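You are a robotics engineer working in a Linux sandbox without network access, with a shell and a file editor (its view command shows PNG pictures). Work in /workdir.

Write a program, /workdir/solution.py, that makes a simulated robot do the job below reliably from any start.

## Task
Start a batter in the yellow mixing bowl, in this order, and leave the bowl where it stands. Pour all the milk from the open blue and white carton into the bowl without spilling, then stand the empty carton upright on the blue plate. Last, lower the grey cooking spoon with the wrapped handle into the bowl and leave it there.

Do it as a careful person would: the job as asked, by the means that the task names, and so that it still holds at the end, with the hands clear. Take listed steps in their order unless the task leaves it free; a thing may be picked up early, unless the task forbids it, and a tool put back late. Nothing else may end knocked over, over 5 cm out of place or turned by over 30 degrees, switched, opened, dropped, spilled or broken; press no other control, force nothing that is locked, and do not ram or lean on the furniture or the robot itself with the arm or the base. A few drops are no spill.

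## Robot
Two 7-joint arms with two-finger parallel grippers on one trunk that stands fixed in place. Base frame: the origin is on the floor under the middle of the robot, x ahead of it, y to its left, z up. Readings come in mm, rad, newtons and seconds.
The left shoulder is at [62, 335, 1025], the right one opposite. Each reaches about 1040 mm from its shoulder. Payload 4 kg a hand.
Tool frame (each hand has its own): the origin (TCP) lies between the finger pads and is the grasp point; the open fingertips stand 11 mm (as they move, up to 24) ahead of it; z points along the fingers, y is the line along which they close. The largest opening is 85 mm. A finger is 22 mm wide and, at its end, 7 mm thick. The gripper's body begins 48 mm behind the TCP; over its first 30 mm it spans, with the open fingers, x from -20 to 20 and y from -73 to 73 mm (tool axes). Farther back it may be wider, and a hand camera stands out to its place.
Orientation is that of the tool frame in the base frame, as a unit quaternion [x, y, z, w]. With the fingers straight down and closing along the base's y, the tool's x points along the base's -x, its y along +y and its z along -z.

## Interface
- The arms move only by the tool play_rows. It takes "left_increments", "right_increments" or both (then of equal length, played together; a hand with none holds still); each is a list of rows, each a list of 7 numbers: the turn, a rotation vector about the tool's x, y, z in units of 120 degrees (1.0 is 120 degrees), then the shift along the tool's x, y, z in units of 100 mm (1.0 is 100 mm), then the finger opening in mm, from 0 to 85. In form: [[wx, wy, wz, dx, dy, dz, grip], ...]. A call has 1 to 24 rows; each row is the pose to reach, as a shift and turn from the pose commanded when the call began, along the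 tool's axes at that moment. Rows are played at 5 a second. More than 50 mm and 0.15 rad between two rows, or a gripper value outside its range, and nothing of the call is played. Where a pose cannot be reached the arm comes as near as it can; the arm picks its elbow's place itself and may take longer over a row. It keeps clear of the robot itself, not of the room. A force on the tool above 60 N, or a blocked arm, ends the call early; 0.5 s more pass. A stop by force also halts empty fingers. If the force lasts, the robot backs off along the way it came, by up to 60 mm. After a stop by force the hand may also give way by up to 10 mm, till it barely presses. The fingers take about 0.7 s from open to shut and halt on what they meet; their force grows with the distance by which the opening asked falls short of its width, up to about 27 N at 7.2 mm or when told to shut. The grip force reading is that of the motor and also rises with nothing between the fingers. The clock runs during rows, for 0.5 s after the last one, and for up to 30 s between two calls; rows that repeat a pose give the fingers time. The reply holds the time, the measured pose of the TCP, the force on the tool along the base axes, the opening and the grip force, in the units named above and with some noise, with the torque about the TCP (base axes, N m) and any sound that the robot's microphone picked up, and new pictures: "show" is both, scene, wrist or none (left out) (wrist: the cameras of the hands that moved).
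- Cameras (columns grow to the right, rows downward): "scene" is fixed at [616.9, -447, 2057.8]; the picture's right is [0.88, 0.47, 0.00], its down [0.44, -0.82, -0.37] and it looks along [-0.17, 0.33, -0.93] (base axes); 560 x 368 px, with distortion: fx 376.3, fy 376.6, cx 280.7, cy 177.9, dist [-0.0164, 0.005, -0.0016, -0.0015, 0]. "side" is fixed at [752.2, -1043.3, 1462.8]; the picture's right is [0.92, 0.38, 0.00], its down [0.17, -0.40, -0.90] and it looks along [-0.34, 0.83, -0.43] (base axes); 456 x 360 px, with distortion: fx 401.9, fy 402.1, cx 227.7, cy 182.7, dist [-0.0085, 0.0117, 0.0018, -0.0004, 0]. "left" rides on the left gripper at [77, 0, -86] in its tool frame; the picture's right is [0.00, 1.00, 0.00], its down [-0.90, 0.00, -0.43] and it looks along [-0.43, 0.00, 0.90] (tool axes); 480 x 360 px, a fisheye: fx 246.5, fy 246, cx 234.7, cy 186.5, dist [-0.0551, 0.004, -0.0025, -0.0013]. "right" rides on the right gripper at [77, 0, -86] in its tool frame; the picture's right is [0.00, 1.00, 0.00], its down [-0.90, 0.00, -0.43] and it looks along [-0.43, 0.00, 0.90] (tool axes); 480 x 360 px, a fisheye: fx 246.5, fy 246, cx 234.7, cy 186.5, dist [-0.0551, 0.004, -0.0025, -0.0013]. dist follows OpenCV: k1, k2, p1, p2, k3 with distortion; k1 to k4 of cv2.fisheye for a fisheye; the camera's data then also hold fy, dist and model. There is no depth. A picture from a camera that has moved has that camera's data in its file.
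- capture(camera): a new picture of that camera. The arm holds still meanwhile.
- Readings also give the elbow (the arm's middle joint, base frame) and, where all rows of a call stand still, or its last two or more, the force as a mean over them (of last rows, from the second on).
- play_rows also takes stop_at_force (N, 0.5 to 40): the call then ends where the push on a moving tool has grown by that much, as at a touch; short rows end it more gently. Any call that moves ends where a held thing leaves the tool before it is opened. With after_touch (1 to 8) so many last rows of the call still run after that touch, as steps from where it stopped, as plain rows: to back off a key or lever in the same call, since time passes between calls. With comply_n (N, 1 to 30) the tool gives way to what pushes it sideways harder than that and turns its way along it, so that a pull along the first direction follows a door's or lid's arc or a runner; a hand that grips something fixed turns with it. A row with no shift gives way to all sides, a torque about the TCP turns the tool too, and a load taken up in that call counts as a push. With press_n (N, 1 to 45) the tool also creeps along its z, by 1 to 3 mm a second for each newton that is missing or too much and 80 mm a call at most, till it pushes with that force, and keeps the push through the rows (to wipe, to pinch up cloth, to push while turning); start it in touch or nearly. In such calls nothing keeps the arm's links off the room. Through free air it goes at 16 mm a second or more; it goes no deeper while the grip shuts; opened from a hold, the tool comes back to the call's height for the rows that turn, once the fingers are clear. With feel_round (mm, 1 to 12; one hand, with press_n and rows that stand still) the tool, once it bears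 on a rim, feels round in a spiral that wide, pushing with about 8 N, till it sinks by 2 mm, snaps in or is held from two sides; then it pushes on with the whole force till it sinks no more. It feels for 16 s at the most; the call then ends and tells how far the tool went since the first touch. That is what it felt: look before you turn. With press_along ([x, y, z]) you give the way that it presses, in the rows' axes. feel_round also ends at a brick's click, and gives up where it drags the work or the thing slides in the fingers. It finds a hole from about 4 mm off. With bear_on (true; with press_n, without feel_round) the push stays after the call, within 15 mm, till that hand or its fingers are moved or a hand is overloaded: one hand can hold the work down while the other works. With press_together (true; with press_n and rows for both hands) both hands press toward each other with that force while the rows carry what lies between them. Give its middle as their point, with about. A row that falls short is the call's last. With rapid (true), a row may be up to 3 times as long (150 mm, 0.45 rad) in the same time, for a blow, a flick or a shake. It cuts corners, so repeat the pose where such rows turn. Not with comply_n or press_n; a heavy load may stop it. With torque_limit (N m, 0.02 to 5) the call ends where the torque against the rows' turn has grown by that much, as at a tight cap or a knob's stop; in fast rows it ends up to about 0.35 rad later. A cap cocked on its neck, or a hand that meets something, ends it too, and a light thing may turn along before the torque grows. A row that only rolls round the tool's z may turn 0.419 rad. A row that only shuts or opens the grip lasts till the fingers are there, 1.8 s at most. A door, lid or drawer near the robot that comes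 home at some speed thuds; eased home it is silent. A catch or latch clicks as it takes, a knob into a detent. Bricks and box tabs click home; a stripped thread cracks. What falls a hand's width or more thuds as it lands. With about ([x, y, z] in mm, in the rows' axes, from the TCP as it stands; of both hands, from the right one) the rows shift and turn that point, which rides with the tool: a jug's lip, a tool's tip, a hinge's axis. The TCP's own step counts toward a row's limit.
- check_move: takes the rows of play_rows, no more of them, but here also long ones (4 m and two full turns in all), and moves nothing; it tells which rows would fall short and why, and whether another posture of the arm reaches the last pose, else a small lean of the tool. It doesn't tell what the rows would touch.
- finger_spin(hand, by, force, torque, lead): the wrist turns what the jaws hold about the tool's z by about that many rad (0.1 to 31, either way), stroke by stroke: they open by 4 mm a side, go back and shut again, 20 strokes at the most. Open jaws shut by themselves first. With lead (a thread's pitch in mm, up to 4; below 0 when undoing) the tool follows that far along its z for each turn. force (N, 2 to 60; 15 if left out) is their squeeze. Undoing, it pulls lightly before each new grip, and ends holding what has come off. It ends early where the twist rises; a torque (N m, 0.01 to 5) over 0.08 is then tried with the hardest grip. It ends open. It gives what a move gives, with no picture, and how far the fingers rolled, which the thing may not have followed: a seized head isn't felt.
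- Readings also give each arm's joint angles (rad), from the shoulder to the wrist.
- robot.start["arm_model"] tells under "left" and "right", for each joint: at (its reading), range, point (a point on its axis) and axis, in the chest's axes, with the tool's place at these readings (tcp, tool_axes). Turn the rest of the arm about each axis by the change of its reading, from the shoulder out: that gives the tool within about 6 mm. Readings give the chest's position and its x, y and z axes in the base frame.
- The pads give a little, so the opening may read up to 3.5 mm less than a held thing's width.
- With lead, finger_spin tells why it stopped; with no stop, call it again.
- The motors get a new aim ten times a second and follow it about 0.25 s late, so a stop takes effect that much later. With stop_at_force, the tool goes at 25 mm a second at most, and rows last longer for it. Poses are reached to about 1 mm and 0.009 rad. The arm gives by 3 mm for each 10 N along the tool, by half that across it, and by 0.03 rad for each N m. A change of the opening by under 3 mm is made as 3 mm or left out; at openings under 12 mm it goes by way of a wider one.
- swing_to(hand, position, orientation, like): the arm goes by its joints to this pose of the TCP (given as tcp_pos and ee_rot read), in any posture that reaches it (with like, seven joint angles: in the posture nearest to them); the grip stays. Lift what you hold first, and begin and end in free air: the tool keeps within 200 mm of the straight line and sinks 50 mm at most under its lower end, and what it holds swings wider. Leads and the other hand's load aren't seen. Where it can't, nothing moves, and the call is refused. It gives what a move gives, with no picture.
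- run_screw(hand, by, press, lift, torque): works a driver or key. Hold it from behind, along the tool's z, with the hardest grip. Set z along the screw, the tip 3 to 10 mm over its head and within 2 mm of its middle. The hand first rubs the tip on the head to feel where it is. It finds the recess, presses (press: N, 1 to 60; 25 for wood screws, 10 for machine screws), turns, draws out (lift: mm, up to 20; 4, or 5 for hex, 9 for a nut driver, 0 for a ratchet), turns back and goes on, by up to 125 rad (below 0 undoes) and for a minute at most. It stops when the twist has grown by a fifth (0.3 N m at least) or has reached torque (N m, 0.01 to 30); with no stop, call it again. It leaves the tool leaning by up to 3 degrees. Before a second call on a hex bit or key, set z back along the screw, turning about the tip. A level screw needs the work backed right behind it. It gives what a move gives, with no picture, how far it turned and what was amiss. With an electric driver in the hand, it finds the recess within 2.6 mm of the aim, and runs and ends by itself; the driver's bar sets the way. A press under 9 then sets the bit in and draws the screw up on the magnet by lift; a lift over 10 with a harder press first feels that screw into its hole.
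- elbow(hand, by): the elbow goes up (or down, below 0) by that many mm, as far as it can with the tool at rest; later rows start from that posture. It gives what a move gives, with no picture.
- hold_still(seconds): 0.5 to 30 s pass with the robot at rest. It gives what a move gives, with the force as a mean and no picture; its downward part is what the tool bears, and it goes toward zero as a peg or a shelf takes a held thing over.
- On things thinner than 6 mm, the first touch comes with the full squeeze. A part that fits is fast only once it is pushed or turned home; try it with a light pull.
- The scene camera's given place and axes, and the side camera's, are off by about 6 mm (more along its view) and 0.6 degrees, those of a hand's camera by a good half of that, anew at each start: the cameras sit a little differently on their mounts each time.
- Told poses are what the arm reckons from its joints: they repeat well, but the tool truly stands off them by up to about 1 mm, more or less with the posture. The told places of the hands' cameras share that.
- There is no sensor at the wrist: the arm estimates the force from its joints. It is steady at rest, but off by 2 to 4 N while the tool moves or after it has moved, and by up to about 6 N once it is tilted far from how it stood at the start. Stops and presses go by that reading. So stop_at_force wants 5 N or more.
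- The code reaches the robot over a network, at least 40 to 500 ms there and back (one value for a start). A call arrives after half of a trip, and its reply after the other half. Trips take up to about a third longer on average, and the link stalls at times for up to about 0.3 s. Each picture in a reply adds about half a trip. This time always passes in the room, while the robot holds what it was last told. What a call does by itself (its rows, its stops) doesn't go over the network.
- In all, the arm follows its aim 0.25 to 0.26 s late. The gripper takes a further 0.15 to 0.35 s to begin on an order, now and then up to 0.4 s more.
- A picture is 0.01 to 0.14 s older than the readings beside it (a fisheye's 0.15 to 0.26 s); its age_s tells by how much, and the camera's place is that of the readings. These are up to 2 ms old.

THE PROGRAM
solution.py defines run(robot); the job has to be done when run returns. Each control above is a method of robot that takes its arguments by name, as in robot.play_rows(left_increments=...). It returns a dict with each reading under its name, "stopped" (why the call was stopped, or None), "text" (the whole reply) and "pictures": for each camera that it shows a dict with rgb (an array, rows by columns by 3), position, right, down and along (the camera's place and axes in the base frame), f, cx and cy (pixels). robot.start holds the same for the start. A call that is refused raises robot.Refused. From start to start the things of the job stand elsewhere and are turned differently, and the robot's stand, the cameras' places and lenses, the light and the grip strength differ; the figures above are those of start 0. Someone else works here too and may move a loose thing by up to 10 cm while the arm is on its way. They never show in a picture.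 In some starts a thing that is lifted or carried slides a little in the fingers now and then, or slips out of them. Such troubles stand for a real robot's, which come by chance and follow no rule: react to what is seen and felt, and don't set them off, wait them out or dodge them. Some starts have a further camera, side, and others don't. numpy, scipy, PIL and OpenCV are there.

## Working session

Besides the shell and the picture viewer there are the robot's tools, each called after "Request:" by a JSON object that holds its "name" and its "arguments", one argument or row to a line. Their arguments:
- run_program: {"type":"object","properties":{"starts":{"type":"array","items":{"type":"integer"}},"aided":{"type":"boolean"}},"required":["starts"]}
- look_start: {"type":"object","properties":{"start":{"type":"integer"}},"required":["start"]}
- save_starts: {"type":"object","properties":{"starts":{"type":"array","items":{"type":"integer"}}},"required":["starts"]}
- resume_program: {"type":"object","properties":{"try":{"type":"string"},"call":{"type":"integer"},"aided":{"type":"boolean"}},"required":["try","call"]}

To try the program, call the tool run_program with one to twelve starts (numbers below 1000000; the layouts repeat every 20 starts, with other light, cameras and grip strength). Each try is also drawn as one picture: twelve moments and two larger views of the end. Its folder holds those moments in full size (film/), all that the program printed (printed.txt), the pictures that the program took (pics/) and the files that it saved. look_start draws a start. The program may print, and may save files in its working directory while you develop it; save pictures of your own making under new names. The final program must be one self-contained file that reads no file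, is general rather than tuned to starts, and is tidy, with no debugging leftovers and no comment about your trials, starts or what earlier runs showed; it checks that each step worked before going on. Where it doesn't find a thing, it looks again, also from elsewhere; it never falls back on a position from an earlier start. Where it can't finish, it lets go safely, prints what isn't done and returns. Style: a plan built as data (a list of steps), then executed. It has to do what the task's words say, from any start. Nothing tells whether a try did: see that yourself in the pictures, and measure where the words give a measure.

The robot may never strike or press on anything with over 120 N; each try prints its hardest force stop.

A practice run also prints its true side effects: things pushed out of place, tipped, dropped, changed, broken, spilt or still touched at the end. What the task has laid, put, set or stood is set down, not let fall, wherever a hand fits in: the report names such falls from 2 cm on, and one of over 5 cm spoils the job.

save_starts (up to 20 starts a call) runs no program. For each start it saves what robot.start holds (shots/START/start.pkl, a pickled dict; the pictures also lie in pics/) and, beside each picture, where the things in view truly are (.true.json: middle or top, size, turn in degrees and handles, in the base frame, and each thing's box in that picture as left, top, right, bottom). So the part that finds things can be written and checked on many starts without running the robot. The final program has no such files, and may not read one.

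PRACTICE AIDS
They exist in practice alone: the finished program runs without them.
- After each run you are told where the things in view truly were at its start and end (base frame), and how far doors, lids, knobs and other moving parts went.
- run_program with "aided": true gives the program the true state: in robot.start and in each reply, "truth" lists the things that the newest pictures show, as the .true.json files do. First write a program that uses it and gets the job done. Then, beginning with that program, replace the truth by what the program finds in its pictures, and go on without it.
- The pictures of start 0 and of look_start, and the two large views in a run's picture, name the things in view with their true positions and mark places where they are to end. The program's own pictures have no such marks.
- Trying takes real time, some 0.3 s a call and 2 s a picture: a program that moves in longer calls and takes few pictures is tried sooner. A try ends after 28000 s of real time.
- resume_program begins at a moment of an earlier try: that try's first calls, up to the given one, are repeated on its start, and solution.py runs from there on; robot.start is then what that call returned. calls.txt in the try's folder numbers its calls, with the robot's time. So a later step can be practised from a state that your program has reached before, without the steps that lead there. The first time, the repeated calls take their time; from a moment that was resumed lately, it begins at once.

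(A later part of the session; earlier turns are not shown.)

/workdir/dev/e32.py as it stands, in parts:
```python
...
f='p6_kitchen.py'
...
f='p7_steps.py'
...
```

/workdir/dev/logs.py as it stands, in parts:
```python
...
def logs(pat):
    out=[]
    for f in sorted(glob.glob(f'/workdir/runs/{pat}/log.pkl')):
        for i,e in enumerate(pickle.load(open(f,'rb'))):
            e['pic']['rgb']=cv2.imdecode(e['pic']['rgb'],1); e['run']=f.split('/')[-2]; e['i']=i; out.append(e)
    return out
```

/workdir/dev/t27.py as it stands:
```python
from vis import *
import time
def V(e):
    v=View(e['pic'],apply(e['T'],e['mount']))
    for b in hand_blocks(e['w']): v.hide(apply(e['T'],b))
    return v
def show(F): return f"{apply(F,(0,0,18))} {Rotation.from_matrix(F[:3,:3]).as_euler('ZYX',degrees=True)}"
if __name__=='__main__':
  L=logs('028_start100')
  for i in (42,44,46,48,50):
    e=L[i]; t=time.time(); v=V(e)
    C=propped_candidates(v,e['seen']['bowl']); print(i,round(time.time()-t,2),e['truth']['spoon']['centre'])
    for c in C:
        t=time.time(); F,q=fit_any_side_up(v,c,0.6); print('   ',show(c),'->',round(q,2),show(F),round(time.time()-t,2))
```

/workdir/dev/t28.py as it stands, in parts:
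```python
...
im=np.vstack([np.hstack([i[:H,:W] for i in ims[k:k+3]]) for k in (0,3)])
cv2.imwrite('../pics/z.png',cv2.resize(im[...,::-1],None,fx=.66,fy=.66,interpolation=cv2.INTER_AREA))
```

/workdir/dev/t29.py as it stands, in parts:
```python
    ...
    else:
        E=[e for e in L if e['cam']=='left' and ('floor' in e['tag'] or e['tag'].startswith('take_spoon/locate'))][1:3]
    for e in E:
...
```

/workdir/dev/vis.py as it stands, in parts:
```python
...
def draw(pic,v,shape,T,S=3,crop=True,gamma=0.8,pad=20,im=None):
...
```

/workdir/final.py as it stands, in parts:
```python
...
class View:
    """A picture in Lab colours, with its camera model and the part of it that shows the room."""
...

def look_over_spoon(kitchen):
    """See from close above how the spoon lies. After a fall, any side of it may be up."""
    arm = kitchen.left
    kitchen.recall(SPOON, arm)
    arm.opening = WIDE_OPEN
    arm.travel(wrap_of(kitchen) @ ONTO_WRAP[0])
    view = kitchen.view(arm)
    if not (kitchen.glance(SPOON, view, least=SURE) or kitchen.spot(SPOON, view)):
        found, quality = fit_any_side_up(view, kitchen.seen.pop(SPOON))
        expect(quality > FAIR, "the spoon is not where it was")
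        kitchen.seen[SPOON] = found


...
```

```bash
cd /workdir; t(){ sed -n '/TEST DROP/,$p' runs/030_start$1/trace.txt | grep -v "anyside spoon q0.[0-4]" | sed 's/take_spoon\///; s/look_over_spoon/los/; s/ el \[.*//' | cut -c1-200; }; echo 111; t 111 | head -75
```

```text
111
TEST DROP at row 2 of 14
 147.1  play_ l [ 584  283 1067] w70.4 F[0.2, 1.2, -1.2] 
 148.7 set_fingers play_ l [ 584  282 1067] w0.0 F[0.1, 1.1, -1.4] 
Trying to lower the spoon into the bowl: the spoon slipped out of the fingers.
 150.2 clear_hand/let_go/set_fingers play_ l [ 584  282 1067] w5.9 F[0.0, 1.2, -1.3] 
 151.9 clear_hand/let_go/set_fingers play_ l [ 584  282 1067] w65.7 F[0.0, 1.1, -1.3] 
 154.1 clear_hand/let_go play_ l [ 583  286 1152] w65.7 F[1.5, 0.8, -0.7] 
 155.7 clear_hand/withdraw play_ l [ 582  286 1211] w65.7 F[0.7, 1.2, -1.3] 
 157.0 clear_hand/go_home play_ l [ 582  286 1213] w85.2 F[0.7, 0.3, -1.3] 
 160.6 clear_hand/go_home/swing swing l [ 480  250 1220] w85.2 F[0.6, 1.4, -0.9] 
 161.5 clear_hand/go_home play_ r [ 600 -400 1220] w84.9 F[2.7, -1.4, -0.8] 
 162.3 clear_hand/go_home/swing swing r [ 600 -400 1220] w84.9 F[2.7, -1.6, -1.2] 
       #38 locate/glance left fit bowl q0.95 [539.7 -14.8 906.4] yaw 0 lean 0.0 pitch -0 ERR [ 1.7 -3.8  0.4] true yaw 90.0 tilt 0
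 165.0 los/travel play_ l [ 642  309 1075] w85.2 F[0.0, 2.0, -1.6] 
       #39 los/glance left fit spoon q0.00 [658.8 254.5 868. ] yaw -78 lean 0.0 pitch -0 ERR [-3.2 63.5 -4. ] true yaw -3.0 tilt 114
       #39 los/spot left search spoon q0.40 [662.1 208.5 868. ] yaw 1 lean 0.0 pitch -0 ERR [ 0.1 17.5 -4. ] true yaw -3.0 tilt 114
       #39 los/spot/best_of left anyside spoon q0.58 [668.9 192.7 891.8] yaw -7 lean 120.6 pitch 10 ERR [ 6.9  1.7 19.8] true yaw -3.0 tilt 114
Trying to lower the spoon into the bowl: the spoon is not where it was.
 174.1 clear_hand/go_home play_ l [ 641  310 1177] w85.2 F[0.8, 1.5, -0.7] 
 178.2 clear_hand/go_home/swing swing l [ 480  250 1220] w85.2 F[0.7, 1.5, 0.0] 
 179.1 clear_hand/go_home play_ r [ 600 -400 1220] w84.9 F[1.9, -2.7, -1.3] 
 179.9 clear_hand/go_home/swing swing r [ 600 -400 1220] w84.9 F[1.9, -2.7, -1.3] 
       #40 locate/glance left fit bowl q0.95 [539.7 -14.7 906.4] yaw 0 lean 0.0 pitch -0 ERR [ 1.7 -3.7  0.4] true yaw 90.0 tilt 0
       #41 los/recall/find/spot left search spoon q0.31 [663.6  41.7 868. ] yaw 138 lean 0.0 pitch -0 ERR [   1.6 -149.3   -4. ] true yaw -3.0 tilt 114
       #41 los/recall/find/spot/best_of left anyside spoon q0.55 [659.1 -11.  938.9] yaw -72 lean 83.8 pitch 11 ERR [  -2.9 -202.    66.9] true yaw -3.0 tilt 114
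       #41 los/recall/find/spot/best_of left anyside spoon q0.57 [662.1 -19.4 933.2] yaw -74 lean 83.1 pitch 10 ERR [   0.1 -210.4   61.2] true yaw -3.0 tilt 114
       #41 los/recall/find/spot/best_of left anyside spoon q0.55 [657.2 -17.1 943.4] yaw -75 lean 82.2 pitch 11 ERR [  -4.8 -208.1   71.4] true yaw -3.0 tilt 114
       #42 los/recall/find/spot scene search spoon q0.93 [666.4 190.  868. ] yaw -2 lean 0.0 pitch -0 ERR [ 4.4 -1.  -4. ] true yaw -3.0 tilt 114
 190.7 los/travel play_ l [ 607  192 1076] w85.2 F[-0.4, 1.6, 0.0] 
       #43 los/glance left fit spoon q0.33 [667.  191.1 868. ] yaw 0 lean 0.0 pitch -0 ERR [ 5.   0.1 -4. ] true yaw -3.0 tilt 114
       #43 los/spot left search spoon q0.42 [511.2 -95.9 868. ] yaw -176 lean 0.0 pitch -0 ERR [-150.8 -286.9   -4. ] true yaw -3.0 tilt 114
       #43 los/spot/best_of left anyside spoon q0.70 [668.2 190.3 881. ] yaw -4 lean 117.1 pitch 7 ERR [ 6.2 -0.7  9. ] true yaw -3.0 tilt 114
       #43 los/spot/best_of left anyside spoon q0.51 [623.5 -75.  958.5] yaw -118 lean 76.5 pitch 7 ERR [ -38.5 -266.    86.5] true yaw -3.0 tilt 114
 200.1 grasp play_ l [ 629  284 1083] w85.2 F[1.8, 2.1, -0.6] 
       #44 grasp/glance left fit spoon q0.55 [660.2 195.3 881. ] yaw -6 lean 117.1 pitch 7 ERR [-1.8  4.3  9. ] true yaw -3.0 tilt 114
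 205.9 grasp play_ l [558 247 989] w65.1 F[1.2, 1.1, -1.1] 
       #45 grasp/glance left fit spoon q0.48 [665.3 193.7 881. ] yaw -8 lean 117.1 pitch 7 ERR [3.3 2.7 9. ] true yaw -3.0 tilt 114
 209.2 grasp play_ l [556 223 934] w65.1 F[0.7, 2.3, -2.0] 
       #46 grasp/glance left fit spoon q0.43 [666.7 194.6 881. ] yaw -8 lean 117.1 pitch 7 ERR [4.7 3.6 9. ] true yaw -3.0 tilt 114
 211.2 grasp play_ l [554 212 908] w65.1 F[0.8, 1.7, -0.9] 
 212.8 grasp/set_fingers play_ l [555 213 908] w0.0 F[0.8, 1.6, -0.9] 
Trying to lower the spoon into the bowl: the fingers did not shut on the spoon.
 214.1 clear_hand/let_go/set_fingers play_ l [555 213 908] w5.9 F[0.8, 1.6, -0.9] 
 215.9 clear_hand/let_go/set_fingers play_ l [555 213 908] w65.1 F[0.8, 1.7, -0.9] 
 218.2 clear_hand/let_go play_ l [550 248 986] w65.1 F[0.6, 1.6, -2.4] 
 220.0 clear_hand/withdraw play_ l [ 550  247 1106] w65.1 F[1.0, 2.1, -1.4] 
 221.4 clear_hand/go_home play_ l [ 551  246 1220] w85.2 F[2.2, 0.9, -0.9] 
 227.5 clear_hand/go_home/swing swing l [ 480  250 1220] w85.2 F[0.7, 0.1, -0.1] 
 228.3 clear_hand/go_home play_ r [ 600 -400 1220] w84.9 F[1.1, -3.0, -0.9] 
 229.2 clear_hand/go_home/swing swing r [ 600 -400 1220] w84.9 F[1.1, -3.0, -0.9] 
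       #47 locate/glance left fit bowl q0.94 [539.6 -14.5 906.4] yaw 0 lean 0.0 pitch -0 ERR [ 1.6 -3.5  0.4] true yaw 90.0 tilt 0
 232.7 los/travel play_ l [ 632  209 1092] w85.2 F[0.9, 0.9, -1.2] 
       #48 los/glance left fit spoon q0.66 [671.  190.8 881. ] yaw -5 lean 117.1 pitch 7 ERR [ 9.  -0.2  9. ] true yaw -3.0 tilt 114
       #48 los/spot left search spoon q0.46 [ 468.5 -146.4  868. ] yaw 173 lean 0.0 pitch -0 ERR [-193.5 -337.4   -4. ] true yaw -3.0 tilt 114
       #48 los/spot/best_of left anyside spoon q0.66 [670.7 190.8 879.4] yaw -5 lean 119.0 pitch 8 ERR [ 8.7 -0.2  7.4] true yaw -3.0 tilt 114
       #48 los/spot/best_of left anyside spoon q0.60 [ 441.4 -118.6  880.3] yaw 152 lean 43.7 pitch -0 ERR [-220.6 -309.6    8.3] true yaw -3.0 tilt 114
       #48 los/spot/best_of left anyside spoon q0.71 [ 486.2 -159.4  848.8] yaw -180 lean 53.2 pitch 2 ERR [-175.8 -350.4  -23.2] true yaw -3.0 tilt 114
       #48 los/spot/best_of left anyside spoon q0.51 [613.5 -89.4 958. ] yaw -127 lean 78.9 pitch 6 ERR [ -48.5 -280.4   86. ] true yaw -3.0 tilt 114
Trying to lower the spoon into the bowl: the left arm finds no way there.
 241.4 clear_hand/go_home play_ l [ 631  209 1180] w85.2 F[0.9, 2.7, -0.5] 
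 247.4 clear_hand/go_home/swing swing l [ 480  250 1220] w85.2 F[-0.5, 1.5, -0.3] 
 248.3 clear_hand/go_home play_ r [ 600 -400 1220] w84.9 F[2.6, -3.3, 0.4] 
 249.1 clear_hand/go_home/swing swing r [ 600 -400 1220] w84.9 F[2.8, -3.1, 0.4] 
       #49 locate/glance left fit bowl q0.95 [540.1 -15.  906.4] yaw 0 lean 0.0 pitch -0 ERR [ 2.1 -4.   0.4] true yaw 90.0 tilt 0
      no reach los/travel/reaches left hand would fall short: row 1 (row 1: joint 6 at its end (1 is at the shoulder); short
Trying to lower the spoon into the bowl: it found no way there; nothing moved.
 250.5 clear_hand/go_home play_ l [ 480  250 1220] w85.2 F[-0.5, 1.6, -0.4] 
 251.3 clear_hand/go_home/swing swing l [ 480  250 1220] w85.2 F[-0.5, 1.5, -0.3] 
 252.1 clear_hand/go_home play_ r [ 600 -400 1220] w84.9 F[2.8, -3.0, 0.6] 
 253.0 clear_hand/go_home/swing swing r [ 600 -400 1220] w84.9 F[2.8, -3.1, 0.6] 
       #50 locate/glance left fit bowl q0.94 [540.2 -14.9 906.4] yaw 0 lean 0.0 pitch -0 ERR [ 2.2 -3.9  0.4] true yaw 90.0 tilt 0
      no reach los/travel/reaches left hand would fall short: row 1 (row 1: joint 6 at its end (1 is at the shoulder); short
Trying to lower the spoon into the bowl: it found no way there; nothing moved.
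 254.3 clear_hand/go_home play_ l [ 480  250 1220] w85.2 F[-0.5, 1.5, -0.3] 
 255.2 clear_hand/go_home/swing swing l [ 480  250 1220] w85.2 F[-0.5, 1.5, -0.4] 
```

```bash
cd /workdir/dev; cat > t30.py <<'E'
from t27 import *
import sys
items=[a.split(':') for a in sys.argv[1:]]
ims=[]
for run,i in items:
    e=logs(run)[int(i)]; v=V(e) if e['cam']!='scene' else View(e['pic'])
    fits=[f for f in e.get('fits',[]) if f[0]=='spoon' and f[1] is not None]
    im=cv2.resize(e['pic']['rgb'],(960,720),interpolation=cv2.INTER_CUBIC)
    if fits and e['cam']!='scene':
        n,F,q=max(fits,key=lambda f:f[2]); im=draw(e['pic'],v,spoon_shape,F,S=2,crop=False)
    else: q=0
    im=cv2.resize(im,(640,480),interpolation=cv2.INTER_AREA); cv2.putText(im,f'{run[-3:]} #{i} q{q:.2f}',(5,20),0,.6,(255,0,0),2); ims.append(im)
while len(ims)%3: ims.append(ims[0]*0)
cv2.imwrite('../pics/z.png',np.vstack([np.hstack(ims[k:k+3]) for k in range(0,len(ims),3)])[...,::-1])
E
python t30.py 030_start105:39 030_start105:41 030_start105:43 030_start111:39 030_start111:43 030_start111:45 030_start111:46 030_start111:48 030_start111:41
```

```text
(no output)
```

View /workdir/pics/z.png

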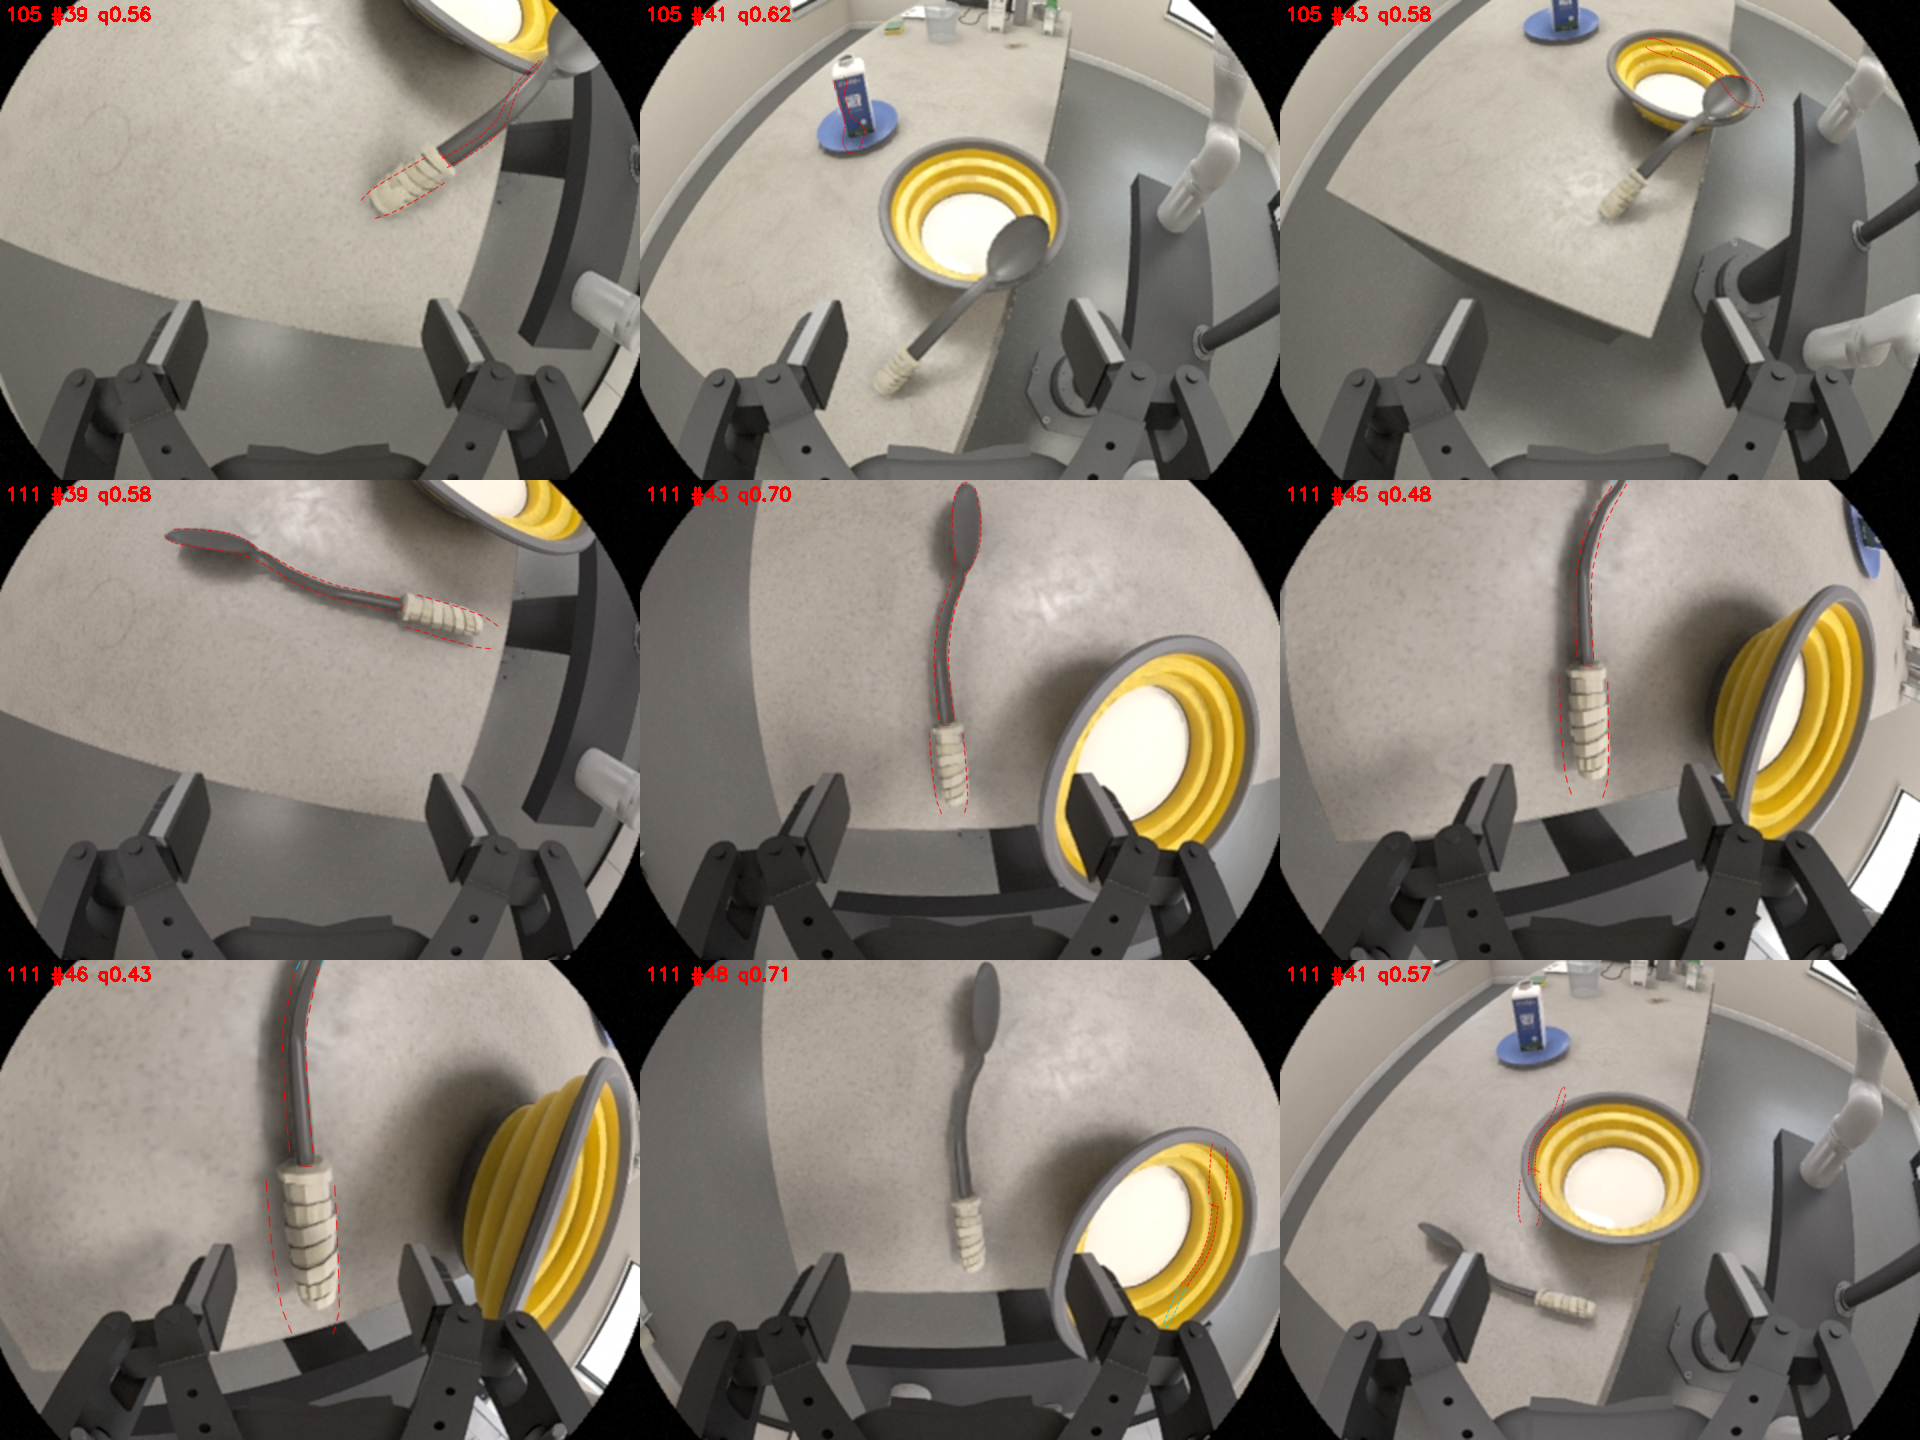

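```bash
cd /workdir; for d in runs/0[12]*_start*; do if grep -q -i "slip\|slid\|left the tool" $d/printed.txt 2>/dev/null; then echo "$d: $(grep -i "^Trying\|slip\|slid" $d/printed.txt | cut -c1-90 | head -3 | tr '\n' '|')"; fi; done | cut -c1-260; ls -d runs/0[12]*_start* | wc -l
```

```text
runs/015_start4: Trying to pour the milk into the bowl: no milk shows in the bowl.|Clearing the hands: the carton slipped out of the fingers.|Trying to pour the milk into the bowl: the carton is not where it was.|
runs/015_start5: Trying to take the carton: the carton slid in the fingers.|
runs/016_start13: Trying to take the carton: the carton slid in the fingers.|Trying to take the carton: the carton slid in the fingers.|Trying to pour the milk into the bowl: row 1 steps farther than a row can; nothing moved.|
runs/016_start16: Trying to take the spoon: the spoon slipped out of the fingers.|Trying to take the spoon: the spoon is not where it was.|
runs/017_start23: Trying to take the spoon: the spoon slipped out of the fingers.|Trying to take the spoon: the spoon is not where it was.|Trying to take the spoon: the spoon is not where it was.|
runs/017_start24: Trying to take the spoon: the spoon slipped out of the fingers.|Trying to take the spoon: the spoon is not where it was.|Trying to take the spoon: the spoon slid in the fingers.|
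runs/021_start13: Trying to take the spoon: the spoon slid in the fingers.|
runs/021_start31: Trying to take the carton: the carton slid in the fingers.|Trying to take the carton: the carton slid in the fingers.|
runs/023_start10: Trying to take the carton: the carton is not where it was.|Trying to take the spoon: the spoon slid in the fingers.|
runs/023_start13: Trying to take the spoon: the spoon slipped out of the fingers.|
runs/028_start100: Trying to lower the spoon into the bowl: the left arm stopped: stopped in row 9 (left hand|Trying to clear a hand: the spoon slipped out of the fingers.|Trying to lower the spoon into the bowl: the spoon is not where it was.|
runs/028_start148: Trying to take the carton: the carton slid in the fingers.|
runs/028_start153: Trying to take the carton: the carton slid in the fingers.|
80
```

```bash
cd /workdir; for s in 101 104 105 108 109 110 111 112 113 114 115 116; do echo "== $s"; sed -n '/TEST DROP/,$p' runs/030_start$s/trace.txt | grep "Trying\|glance left fit spoon\|check_grip\|lay_spoon left\|lay_spoon/.*anyside\|anyside spoon q0.[7-9]\|search spoon q0.[7-9]\|STOP\|grasp/set_f" | sed 's/take_spoon\///; s/look_over_spoon/los/; s/ el \[.*//; s/left fit spoon//; s/^ *//' | cut -c1-170 | awk '/check_grip/{if(!(c++%4==0))next} {print}' | head -24; done
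```

```text
== 101
Trying to lower the spoon into the bowl: the spoon slipped out of the fingers.
#39 los/glance  q0.05 [665.5 206.4 868.1] yaw -77 lean 0.0 pitch -0 ERR [-63.5  21.4  -4.9] true yaw -64.0 tilt 109
#39 los/spot/best_of left anyside spoon q0.81 [730.8 182.4 871.7] yaw -64 lean 114.9 pitch -7 ERR [ 1.8 -2.6 -1.3] true yaw -64.0 tilt 109
#40 grasp/glance  q0.75 [731.1 181.7 871.7] yaw -64 lean 114.9 pitch -7 ERR [ 2.1 -3.3 -1.3] true yaw -64.0 tilt 109
#41 grasp/glance  q0.72 [730.4 182.3 871.7] yaw -64 lean 114.9 pitch -7 ERR [ 1.4 -2.7 -1.3] true yaw -64.0 tilt 109
#42 grasp/glance  q0.74 [729.2 183.1 871.7] yaw -65 lean 114.9 pitch -7 ERR [ 0.2 -1.9 -1.3] true yaw -64.0 tilt 109
180.2 grasp/set_fingers play_ l [678 286 877] w26.7 F[0.0, 0.7, 1.7] 
#43 grasp/check_grip  q0.84 [728.6 183.  870.6] yaw -64 lean 115.2 pitch -4 ERR [ 0.6 -2.  -2.4] true yaw -64.0 tilt 109
#47 lift/check_grip  q0.84 [ 728.5  182.1 1027.1] yaw -65 lean 115.5 pitch -7 ERR [ 0.5 -1.9 -2.9] true yaw -64.0 tilt 108
#53 lay_spoon  q0.25 [534.    6.6 944.4] yaw -99 lean 112.8 pitch 26 ERR [-7.   2.6  7.4] true yaw -91.0 tilt 20
#53 lay_spoon left anyside spoon q0.91 [547.7  -1.9 929.3] yaw -93 lean 19.6 pitch 18 ERR [ 6.7 -5.9 -7.7] true yaw -91.0 tilt 20
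== 104
Trying to lower the spoon into the bowl: the spoon slipped out of the fingers.
#39 los/glance  q0.00 [709.2 204.7 868.2] yaw -77 lean 0.0 pitch -0 ERR [ 76.2 120.7 -77.8] true yaw -94.0 tilt 32
Trying to lower the spoon into the bowl: the spoon is not where it was.
#41 los/recall/find/spot/best_of left anyside spoon q0.86 [635.   84.2 944. ] yaw -93 lean 31.4 pitch -31 ERR [ 2.   0.2 -2. ] true yaw -94.0 tilt 32
#41 los/recall/find/spot/best_of left anyside spoon q0.86 [635.   84.1 943.9] yaw -93 lean 31.5 pitch -32 ERR [ 2.   0.1 -2.1] true yaw -94.0 tilt 32
#42 los/glance  q0.80 [635.5  84.1 949.5] yaw -94 lean 31.4 pitch -31 ERR [2.5 0.1 3.5] true yaw -94.0 tilt 32
#43 grasp/glance  q0.80 [635.2  84.4 949.1] yaw -94 lean 31.8 pitch -32 ERR [2.2 0.4 3.1] true yaw -94.0 tilt 32
#44 grasp/glance  q0.64 [634.7  82.7 944.8] yaw -94 lean 30.2 pitch -30 ERR [ 1.7 -1.3 -1.2] true yaw -94.0 tilt 32
#45 grasp/glance  q0.67 [634.   81.9 943.8] yaw -94 lean 29.1 pitch -29 ERR [ 1.  -2.1 -2.2] true yaw -94.0 tilt 32
187.3 grasp/set_fingers play_ l [641 186 895] w36.0 F[0.6, -1.1, 0.1] 
#46 grasp/check_grip  q0.69 [633.1  82.2 944.5] yaw -95 lean 29.5 pitch -29 ERR [-0.9 -1.8 -1.5] true yaw -94.0 tilt 32
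#50 lift/check_grip  q0.88 [ 631.5   82.2 1097.6] yaw -96 lean 28.2 pitch -28 ERR [ 1.5 -1.8 -0.4] true yaw -96.0 tilt 32
#56 lay_spoon  q0.90 [589.    0.5 929.7] yaw -92 lean 19.6 pitch 20 ERR [ 4.  -2.5 -6.3] true yaw -91.0 tilt 22
== 105
Trying to lower the spoon into the bowl: the spoon slipped out of the fingers.
#39 los/glance  q0.00 [659.7 249.6 868.1] yaw -77 lean 0.0 pitch -0 ERR [146.7  95.6 -72.9] true yaw -120.0 tilt 30
Trying to lower the spoon into the bowl: the spoon is not where it was.
Trying to lower the spoon into the bowl: the spoon is nowhere to be seen.
Trying to lower the spoon into the bowl: the spoon is nowhere to be seen.
Trying to lower the spoon into the bowl: the spoon is nowhere to be seen.
Trying to lower the spoon into the bowl: the spoon is nowhere to be seen.
== 108
Trying to lower the spoon into the bowl: the spoon slipped out of the fingers.
#39 los/glance  q0.00 [658.6 299.5 868.3] yaw -77 lean 0.0 pitch -0 ERR [ 66.6 104.5 -74.7] true yaw -101.0 tilt 31
Trying to lower the spoon into the bowl: the spoon is not where it was.
#41 los/recall/find/spot/best_of left anyside spoon q0.90 [596.7 190.6 943.7] yaw -99 lean 24.8 pitch -25 ERR [ 4.7 -4.4  0.7] true yaw -101.0 tilt 31
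#41 los/recall/find/spot/best_of left anyside spoon q0.89 [597.  190.4 942.8] yaw -99 lean 24.6 pitch -25 ERR [ 5.  -4.6 -0.2] true yaw -101.0 tilt 31
#42 los/glance  q0.83 [594.  193.3 946.4] yaw -101 lean 31.1 pitch -31 ERR [ 2.  -1.7  3.4] true yaw -101.0 tilt 31
#43 grasp/glance  q0.80 [593.6 193.  946.6] yaw -101 lean 31.2 pitch -31 ERR [ 1.6 -2.   3.6] true yaw -101.0 tilt 31
#44 grasp/glance  q0.67 [592.6 192.5 941.2] yaw -101 lean 28.9 pitch -29 ERR [ 0.6 -2.5 -1.8] true yaw -101.0 tilt 31
#45 grasp/glance  q0.67 [592.  192.6 940.3] yaw -101 lean 28.2 pitch -28 ERR [-0.  -2.4 -2.7] true yaw -101.0 tilt 31
214.9 grasp/set_fingers play_ l [613 296 893] w36.0 F[-1.0, -0.9, 1.1] 
#46 grasp/check_grip  q0.74 [591.9 193.2 940.9] yaw -102 lean 28.5 pitch -29 ERR [-0.1 -0.8 -2.1] true yaw -101.0 tilt 31
#50 lift/check_grip  q0.94 [ 590.8  192.7 1096.7] yaw -102 lean 28.3 pitch -28 ERR [-0.2 -1.3 -0.3] true yaw -102.0 tilt 31
#56 lay_spoon  q0.61 [537.7  91.9 953.1] yaw -90 lean 7.3 pitch 7 ERR [ -0.3 -12.1  13.1] true yaw -88.0 tilt 19
== 109
Trying to lower the spoon into the bowl: the spoon slipped out of the fingers.
#39 los/glance  q0.00 [656.5 205.6 867.9] yaw -77 lean 0.0 pitch -0 ERR [ 87.5 114.6 -77.1] true yaw -71.0 tilt 31
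Trying to lower the spoon into the bowl: the spoon is not where it was.
#41 los/recall/find/spot/best_of left anyside spoon q0.80 [567.4  94.1 948.5] yaw -70 lean 142.2 pitch -31 ERR [-1.6  3.1  3.5] true yaw -71.0 tilt 31
#41 los/recall/find/spot/best_of left anyside spoon q0.82 [568.8  92.6 950.3] yaw -71 lean 28.3 pitch -28 ERR [-0.2  1.6  5.3] true yaw -71.0 tilt 31
#42 los/glance  q0.76 [570.2  92.2 946.8] yaw -71 lean 31.3 pitch -31 ERR [1.2 1.2 1.8] true yaw -71.0 tilt 31
#43 grasp/glance  q0.75 [569.3  91.7 947.8] yaw -71 lean 31.5 pitch -31 ERR [0.3 0.7 2.8] true yaw -71.0 tilt 31
#44 grasp/glance  q0.69 [570.1  90.  943.6] yaw -71 lean 30.0 pitch -30 ERR [ 1.1 -1.  -1.4] true yaw -71.0 tilt 31
#45 grasp/glance  q0.71 [570.9  89.8 942.7] yaw -71 lean 29.7 pitch -29 ERR [ 1.9 -1.2 -2.3] true yaw -71.0 tilt 31
220.2 grasp/set_fingers play_ l [536 188 895] w36.3 F[1.0, 1.3, -0.3] 
#46 grasp/check_grip  q0.74 [570.6  90.4 944.7] yaw -71 lean 29.8 pitch -29 ERR [ 1.6 -0.6 -0.3] true yaw -71.0 tilt 31
#50 lift/check_grip  q0.94 [ 571.3   90.9 1097.5] yaw -70 lean 29.6 pitch -29 ERR [ 2.3 -0.1 -0.5] true yaw -71.0 tilt 31
#56 lay_spoon  q0.75 [544.8  -0.  923.9] yaw -92 lean 22.3 pitch 22 ERR [  5.8  -4.  -11.1] true yaw -91.0 tilt 28
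== 110
Trying to lower the spoon into the bowl: the spoon slipped out of the fingers.
#40 los/glance  q0.01 [664.1 245.1 868. ] yaw -78 lean 0.0 pitch -0 ERR [ 428.1 -158.9  850. ] true yaw -86.0 tilt 8
Trying to lower the spoon into the bowl: the spoon is not where it was.
Trying to lower the spoon into the bowl: the spoon is nowhere to be seen.
#55 los/recall/find/spot/best_of left anyside spoon q0.71 [ 873.9 -694.6  873.7] yaw 124 lean 33.6 pitch -5 ERR [  637.9 -1098.6   855.7] true yaw -86.0 tilt 8
Trying to lower the spoon into the bowl: it found no way there; nothing moved.
Trying to lower the spoon into the bowl: it found no way there; nothing moved.
Trying to lower the spoon into the bowl: it found no way there; nothing moved.
== 111
Trying to lower the spoon into the bowl: the spoon slipped out of the fingers.
#39 los/glance  q0.00 [658.8 254.5 868. ] yaw -78 lean 0.0 pitch -0 ERR [-3.2 63.5 -4. ] true yaw -3.0 tilt 114
Trying to lower the spoon into the bowl: the spoon is not where it was.
#42 los/recall/find/spot scene search spoon q0.93 [666.4 190.  868. ] yaw -2 lean 0.0 pitch -0 ERR [ 4.4 -1.  -4. ] true yaw -3.0 tilt 114
#43 los/glance  q0.33 [667.  191.1 868. ] yaw 0 lean 0.0 pitch -0 ERR [ 5.   0.1 -4. ] true yaw -3.0 tilt 114
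#43 los/spot/best_of left anyside spoon q0.70 [668.2 190.3 881. ] yaw -4 lean 117.1 pitch 7 ERR [ 6.2 -0.7  9. ] true yaw -3.0 tilt 114
#44 grasp/glance  q0.55 [660.2 195.3 881. ] yaw -6 lean 117.1 pitch 7 ERR [-1.8  4.3  9. ] true yaw -3.0 tilt 114
#45 grasp/glance  q0.48 [665.3 193.7 881. ] yaw -8 lean 117.1 pitch 7 ERR [3.3 2.7 9. ] true yaw -3.0 tilt 114
#46 grasp/glance  q0.43 [666.7 194.6 881. ] yaw -8 lean 117.1 pitch 7 ERR [4.7 3.6 9. ] true yaw -3.0 tilt 114
212.8 grasp/set_fingers play_ l [555 213 908] w0.0 F[0.8, 1.6, -0.9] 
Trying to lower the spoon into the bowl: the fingers did not shut on the spoon.
#48 los/glance  q0.66 [671.  190.8 881. ] yaw -5 lean 117.1 pitch 7 ERR [ 9.  -0.2  9. ] true yaw -3.0 tilt 114
#48 los/spot/best_of left anyside spoon q0.71 [ 486.2 -159.4  848.8] yaw -180 lean 53.2 pitch 2 ERR [-175.8 -350.4  -23.2] true yaw -3.0 tilt 114
Trying to lower the spoon into the bowl: the left arm finds no way there.
Trying to lower the spoon into the bowl: it found no way there; nothing moved.
Trying to lower the spoon into the bowl: it found no way there; nothing moved.
== 112
Trying to lower the spoon into the bowl: the spoon slipped out of the fingers.
#39 los/glance  q0.00 [713.4 299.6 868.4] yaw -78 lean 0.0 pitch -0 ERR [109.4  84.6 -72.6] true yaw -95.0 tilt 30
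Trying to lower the spoon into the bowl: the spoon is not where it was.
#41 los/recall/find/spot/best_of left anyside spoon q0.88 [608.7 212.5 939.9] yaw -93 lean 24.3 pitch -24 ERR [ 4.7 -2.5 -1.1] true yaw -95.0 tilt 30
#42 los/glance  q0.82 [606.2 215.3 943.4] yaw -96 lean 29.4 pitch -29 ERR [2.2 0.3 2.4] true yaw -95.0 tilt 30
#43 grasp/glance  q0.82 [605.5 214.5 943.4] yaw -95 lean 30.4 pitch -30 ERR [ 1.5 -0.5  2.4] true yaw -95.0 tilt 30
#44 grasp/glance  q0.62 [604.9 212.5 937.3] yaw -95 lean 27.7 pitch -28 ERR [ 0.9 -2.5 -3.7] true yaw -95.0 tilt 30
#45 grasp/glance  q0.73 [603.8 213.4 937. ] yaw -96 lean 26.7 pitch -27 ERR [-0.2 -1.6 -4. ] true yaw -95.0 tilt 30
222.7 grasp/set_fingers play_ l [614 319 892] w36.0 F[-0.2, 1.0, -1.1] 
#46 grasp/check_grip  q0.85 [603.4 214.  938.9] yaw -96 lean 27.3 pitch -27 ERR [-0.6 -1.  -2.1] true yaw -95.0 tilt 30
#50 lift/check_grip  q0.97 [ 602.4  213.5 1092.6] yaw -96 lean 27.4 pitch -27 ERR [-0.6 -1.5 -1.4] true yaw -95.0 tilt 29
#56 lay_spoon  q0.78 [595.6  97.5 926.7] yaw -91 lean 22.9 pitch 23 ERR [ 8.6 -3.5 -8.3] true yaw -90.0 tilt 27
== 113
Trying to lower the spoon into the bowl: the spoon slipped out of the fingers.
#39 los/glance  q0.08 [664.7 215.3 868.3] yaw -76 lean 0.0 pitch -0 ERR [-33.3 166.3  -0.7] true yaw -56.0 tilt 172
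#39 los/spot left search spoon q0.76 [702.8  53.1 868.3] yaw -54 lean 0.0 pitch -0 ERR [ 4.8  4.1 -0.7] true yaw -56.0 tilt 172
#40 grasp/glance  q0.67 [702.   44.9 868.3] yaw -56 lean 0.0 pitch -0 ERR [ 4.  -4.1 -0.7] true yaw -56.0 tilt 172
#41 grasp/glance  q0.53 [700.7  46.4 868.3] yaw -56 lean 0.0 pitch -0 ERR [ 2.7 -2.6 -0.7] true yaw -56.0 tilt 172
#42 grasp/glance  q0.44 [702.3  47.6 868.3] yaw -55 lean 0.0 pitch -0 ERR [ 4.3 -1.4 -0.7] true yaw -56.0 tilt 172
177.4 grasp/set_fingers play_ l [637 142 876] w36.0 F[-1.0, 0.4, -0.1] 
#43 grasp/check_grip  q0.50 [702.7  47.5 863.9] yaw -56 lean 3.9 pitch 2 ERR [ 4.7 -1.5 -5.1] true yaw -57.0 tilt 172
Trying to lower the spoon into the bowl: the spoon slid in the fingers.
182.0 clear_hand/set_down play_ l [636 142 878] w36.0 F[-1.7, 0.9, 1.4] STOP stopped in row 4 (left hand): the force on the tool changed 
#46 los/glance  q0.71 [705.9  44.1 868.3] yaw -56 lean 0.0 pitch -0 ERR [ 3.9 -3.9 -0.7] true yaw -55.0 tilt 172
#47 grasp/glance  q0.70 [706.4  43.2 868.3] yaw -56 lean 0.0 pitch -0 ERR [ 4.4 -4.8 -0.7] true yaw -55.0 tilt 172
#48 grasp/glance  q0.52 [705.1  45.  868.3] yaw -56 lean 0.0 pitch -0 ERR [ 3.1 -3.  -0.7] true yaw -55.0 tilt 172
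#49 grasp/glance  q0.50 [707.4  46.5 868.3] yaw -55 lean 0.0 pitch -0 ERR [ 5.4 -1.5 -0.7] true yaw -55.0 tilt 172
213.1 grasp/set_fingers play_ l [641 140 876] w36.0 F[-1.4, 0.9, 0.4] 
#52 lift/check_grip  q0.72 [700.6  51.9 882.8] yaw -56 lean 1.0 pitch -0 ERR [  3.6  -1.1 -27.2] true yaw -57.0 tilt 166
#58 lay_spoon/bring/check_grip  q0.84 [539.6  20.6 995. ] yaw -90 lean 30.3 pitch 30 ERR [  3.6  10.6 -24. ] true yaw -92.0 tilt 154
#60 lay_spoon  q0.36 [533.6   4.9 938.6] yaw -92 lean 22.5 pitch 23 ERR [ -5.4   6.9 -11.4] true yaw -91.0 tilt 160
#60 lay_spoon left anyside spoon q0.83 [549.7  -9.6 933.2] yaw -93 lean 162.4 pitch 17 ERR [ 10.7  -7.6 -16.8] true yaw -91.0 tilt 160
== 114
Trying to lower the spoon into the bowl: the spoon slipped out of the fingers.
#52 los/glance  q0.02 [652.8 204.6 868. ] yaw -77 lean 0.0 pitch -0 ERR [102.8 121.6 -81. ] true yaw -101.0 tilt 34
Trying to lower the spoon into the bowl: the spoon is not where it was.
#54 los/recall/find/spot/best_of left anyside spoon q0.73 [ 994.7 -369.6  866.8] yaw 129 lean 30.6 pitch 1 ERR [ 444.7 -452.6  -82.2] true yaw -101.0 tilt 34
#54 los/recall/find/spot/best_of left anyside spoon q0.87 [551.7  77.5 954.1] yaw -101 lean 32.2 pitch -32 ERR [ 1.7 -5.5  5.1] true yaw -101.0 tilt 34
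#54 los/recall/find/spot/best_of left anyside spoon q0.86 [551.7  77.5 954.2] yaw -101 lean 32.2 pitch -32 ERR [ 1.7 -5.5  5.2] true yaw -101.0 tilt 34
#54 los/recall/find/spot/best_of left anyside spoon q0.87 [551.7  77.5 954.2] yaw -101 lean 32.2 pitch -32 ERR [ 1.7 -5.5  5.2] true yaw -101.0 tilt 34
#55 los/glance  q0.85 [550.1  80.1 955.1] yaw -101 lean 34.2 pitch -34 ERR [ 0.1 -2.9  6.1] true yaw -101.0 tilt 34
#56 grasp/glance  q0.86 [549.9  80.9 955.8] yaw -101 lean 34.5 pitch -34 ERR [-0.1 -2.1  6.8] true yaw -101.0 tilt 34
#57 grasp/glance  q0.73 [550.   80.3 949.9] yaw -101 lean 31.8 pitch -32 ERR [ 0.  -2.7  0.9] true yaw -101.0 tilt 34
#58 grasp/glance  q0.67 [550.2  79.6 945.8] yaw -101 lean 30.7 pitch -31 ERR [ 0.2 -3.4 -3.2] true yaw -101.0 tilt 34
313.8 grasp/set_fingers play_ l [570 181 894] w35.9 F[0.0, 0.9, 1.4] 
#59 grasp/check_grip  q0.81 [549.9  80.8 947.7] yaw -101 lean 31.3 pitch -31 ERR [-0.1 -2.2 -1.3] true yaw -101.0 tilt 34
319.6 lift play_ l [571 182 948] w0.0 F[-1.3, 0.6, 0.6] STOP stopped in row 5 (left hand): the held thing left the tool; 
Trying to lower the spoon into the bowl: the spoon slipped out of the fingers.
#63 los/glance  q0.84 [545.1  80.7 955.1] yaw -106 lean 34.9 pitch -35 ERR [ 0.1 -1.3  5.1] true yaw -106.0 tilt 33
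#64 grasp/glance  q0.85 [544.6  80.9 955.9] yaw -106 lean 34.4 pitch -34 ERR [-0.4 -1.1  5.9] true yaw -106.0 tilt 33
#65 grasp/glance  q0.69 [544.2  81.5 953.4] yaw -107 lean 33.5 pitch -33 ERR [-0.8 -0.5  3.4] true yaw -106.0 tilt 33
#66 grasp/glance  q0.62 [543.4  81.2 950.7] yaw -107 lean 32.2 pitch -32 ERR [-1.6 -0.8  0.7] true yaw -106.0 tilt 33
356.6 grasp/set_fingers play_ l [574 178 896] w36.4 F[-1.0, 0.5, 2.0] 
#68 lift/check_grip  q0.75 [543.9  81.8 961.6] yaw -108 lean 32.0 pitch -32 ERR [-1.1 -1.2 -0.4] true yaw -107.0 tilt 34
#73 lay_spoon/bring/check_grip  q1.00 [ 538.8   36.6 1067.1] yaw -90 lean 15.3 pitch 15 ERR [ 1.8 -1.4  3.1] true yaw -90.0 tilt 20
#77 lay_spoon  q0.89 [542.4  -3.2 929.6] yaw -91 lean 19.3 pitch 19 ERR [ 6.4 -6.2 -6.4] true yaw -90.0 tilt 23
== 115
Trying to lower the spoon into the bowl: the spoon slipped out of the fingers.
#39 los/glance  q0.03 [652.6 201.1 868. ] yaw -83 lean 0.0 pitch -0 ERR [ 64.6 102.1 -75. ] true yaw -100.0 tilt 30
Trying to lower the spoon into the bowl: the spoon is not where it was.
#41 los/recall/find/spot/best_of left anyside spoon q0.89 [586.7  97.6 945.3] yaw -99 lean 32.7 pitch -30 ERR [-1.3 -1.4  2.3] true yaw -100.0 tilt 30
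#41 los/recall/find/spot/best_of left anyside spoon q0.89 [586.7  97.7 945.3] yaw -99 lean 32.8 pitch -30 ERR [-1.3 -1.3  2.3] true yaw -100.0 tilt 30
#42 los/glance  q0.80 [588.4 100.5 946.2] yaw -99 lean 33.1 pitch -30 ERR [0.4 1.5 3.2] true yaw -100.0 tilt 30
#43 grasp/glance  q0.78 [588.1  99.6 946.5] yaw -100 lean 33.2 pitch -30 ERR [0.1 0.6 3.5] true yaw -100.0 tilt 30
#44 grasp/glance  q0.65 [588.9  99.  943.4] yaw -99 lean 31.5 pitch -28 ERR [0.9 0.  0.4] true yaw -100.0 tilt 30
#45 grasp/glance  q0.66 [589.4  99.3 943.1] yaw -99 lean 31.9 pitch -29 ERR [1.4 0.3 0.1] true yaw -100.0 tilt 30
186.0 grasp/set_fingers play_ l [606 202 895] w36.5 F[-1.0, 1.0, 0.1] 
#46 grasp/check_grip  q0.70 [589.3  99.  944.2] yaw -99 lean 32.4 pitch -29 ERR [1.3 0.  1.2] true yaw -100.0 tilt 30
#50 lift/check_grip  q0.92 [ 590.    98.7 1099. ] yaw -99 lean 32.3 pitch -29 ERR [ 3.  -0.3  3. ] true yaw -100.0 tilt 30
#56 lay_spoon  q0.74 [515.2  -8.4 922. ] yaw -62 lean 18.2 pitch 18 ERR [ 10.2  -2.4 -14. ] true yaw -60.0 tilt 24
== 116
Trying to lower the spoon into the bowl: the spoon slipped out of the fingers.
#39 los/glance  q0.09 [621.3 206.8 867.8] yaw -77 lean 0.0 pitch -0 ERR [-37.7  66.8  -1.2] true yaw -56.0 tilt 143
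#39 los/spot/best_of left anyside spoon q0.86 [664.3 140.6 848.2] yaw -56 lean 19.7 pitch 2 ERR [  5.3   0.6 -20.8] true yaw -56.0 tilt 143
#40 grasp/glance  q0.75 [662.2 142.6 848.2] yaw -56 lean 19.7 pitch 2 ERR [  3.2   2.6 -20.8] true yaw -56.0 tilt 143
#41 grasp/glance  q0.75 [662.7 141.9 848.2] yaw -56 lean 19.7 pitch 2 ERR [  3.7   1.9 -20.8] true yaw -56.0 tilt 143
#42 grasp/glance  q0.54 [661.7 142.6 848.2] yaw -56 lean 19.7 pitch 2 ERR [  2.7   2.6 -20.8] true yaw -56.0 tilt 143
198.1 grasp/set_fingers play_ l [597 238 876] w32.8 F[0.7, 0.6, 2.5] 
#43 grasp/check_grip  q0.78 [662.1 144.6 841.1] yaw -56 lean 17.8 pitch 4 ERR [  3.1   4.6 -27.9] true yaw -57.0 tilt 144
#47 lift/check_grip  q0.80 [ 662.3  145.4 1005. ] yaw -55 lean 20.2 pitch 2 ERR [  2.3   2.4 -28. ] true yaw -57.0 tilt 147
#54 lay_spoon  q0.57 [486.7   3.  939.8] yaw -90 lean 25.5 pitch 26 ERR [  8.7  10.  -16.2] true yaw -93.0 tilt 124
#54 lay_spoon left anyside spoon q0.77 [493.7 -16.5 930.3] yaw -98 lean 25.1 pitch 10 ERR [ 15.7  -9.5 -25.7] true yaw -93.0 tilt 124
Trying to lower the spoon into the bowl: the spoon does not lie in the bowl.
#56 los/recall/find/spot/best_of left anyside spoon q0.71 [484.6 -65.2 882.2] yaw -95 lean 129.4 pitch 9 ERR [  6.6 -58.2 -73.8] true yaw -93.0 tilt 124
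#56 los/recall/find/spot/best_of left anyside spoon q0.86 [481.2 -16.1 945.2] yaw -93 lean 122.3 pitch 16 ERR [  3.2  -9.1 -10.8] true yaw -93.0 tilt 124
#57 los/glance  q0.76 [479.9  -4.4 951.9] yaw -92 lean 123.3 pitch 8 ERR [ 1.9  2.6 -4.1] true yaw -93.0 tilt 124
#58 grasp/glance  q0.80 [479.5  -6.1 948.5] yaw -93 lean 123.0 pitch 11 ERR [ 1.5  0.9 -7.5] true yaw -93.0 tilt 124
#59 grasp/glance  q0.61 [479.4  -7.9 954.3] yaw -92 lean 122.0 pitch 17 ERR [ 1.4 -0.9 -1.7] true yaw -93.0 tilt 124
#60 grasp/glance  q0.73 [479.1 -11.6 959.2] yaw -93 lean 122.1 pitch 17 ERR [ 1.1 -4.6  3.2] true yaw -93.0 tilt 124
268.7 grasp/set_fingers play_ l [486  97 997] w28.3 F[1.0, 0.5, 1.2] 
#62 lift/check_grip  q0.89 [481.7  -9.9 969.2] yaw -92 lean 123.0 pitch 17 ERR [ 3.7 -1.9 -1.8] true yaw -94.0 tilt 119
#67 lay_spoon/bring/check_grip  q0.92 [ 489.    37.6 1068.9] yaw -88 lean 126.9 pitch 22 ERR [ 4.  -0.4 -2.1] true yaw -90.0 tilt 122
#71 lay_spoon  q0.35 [492.3   2.1 934.9] yaw -89 lean 123.0 pitch 31 ERR [13.3  0.1 -2.1] true yaw -85.0 tilt 20
#71 lay_spoon left anyside spoon q0.93 [484.4   0.6 932. ] yaw -85 lean 19.7 pitch 18 ERR [ 5.4 -1.4 -5. ] true yaw -85.0 tilt 20
```

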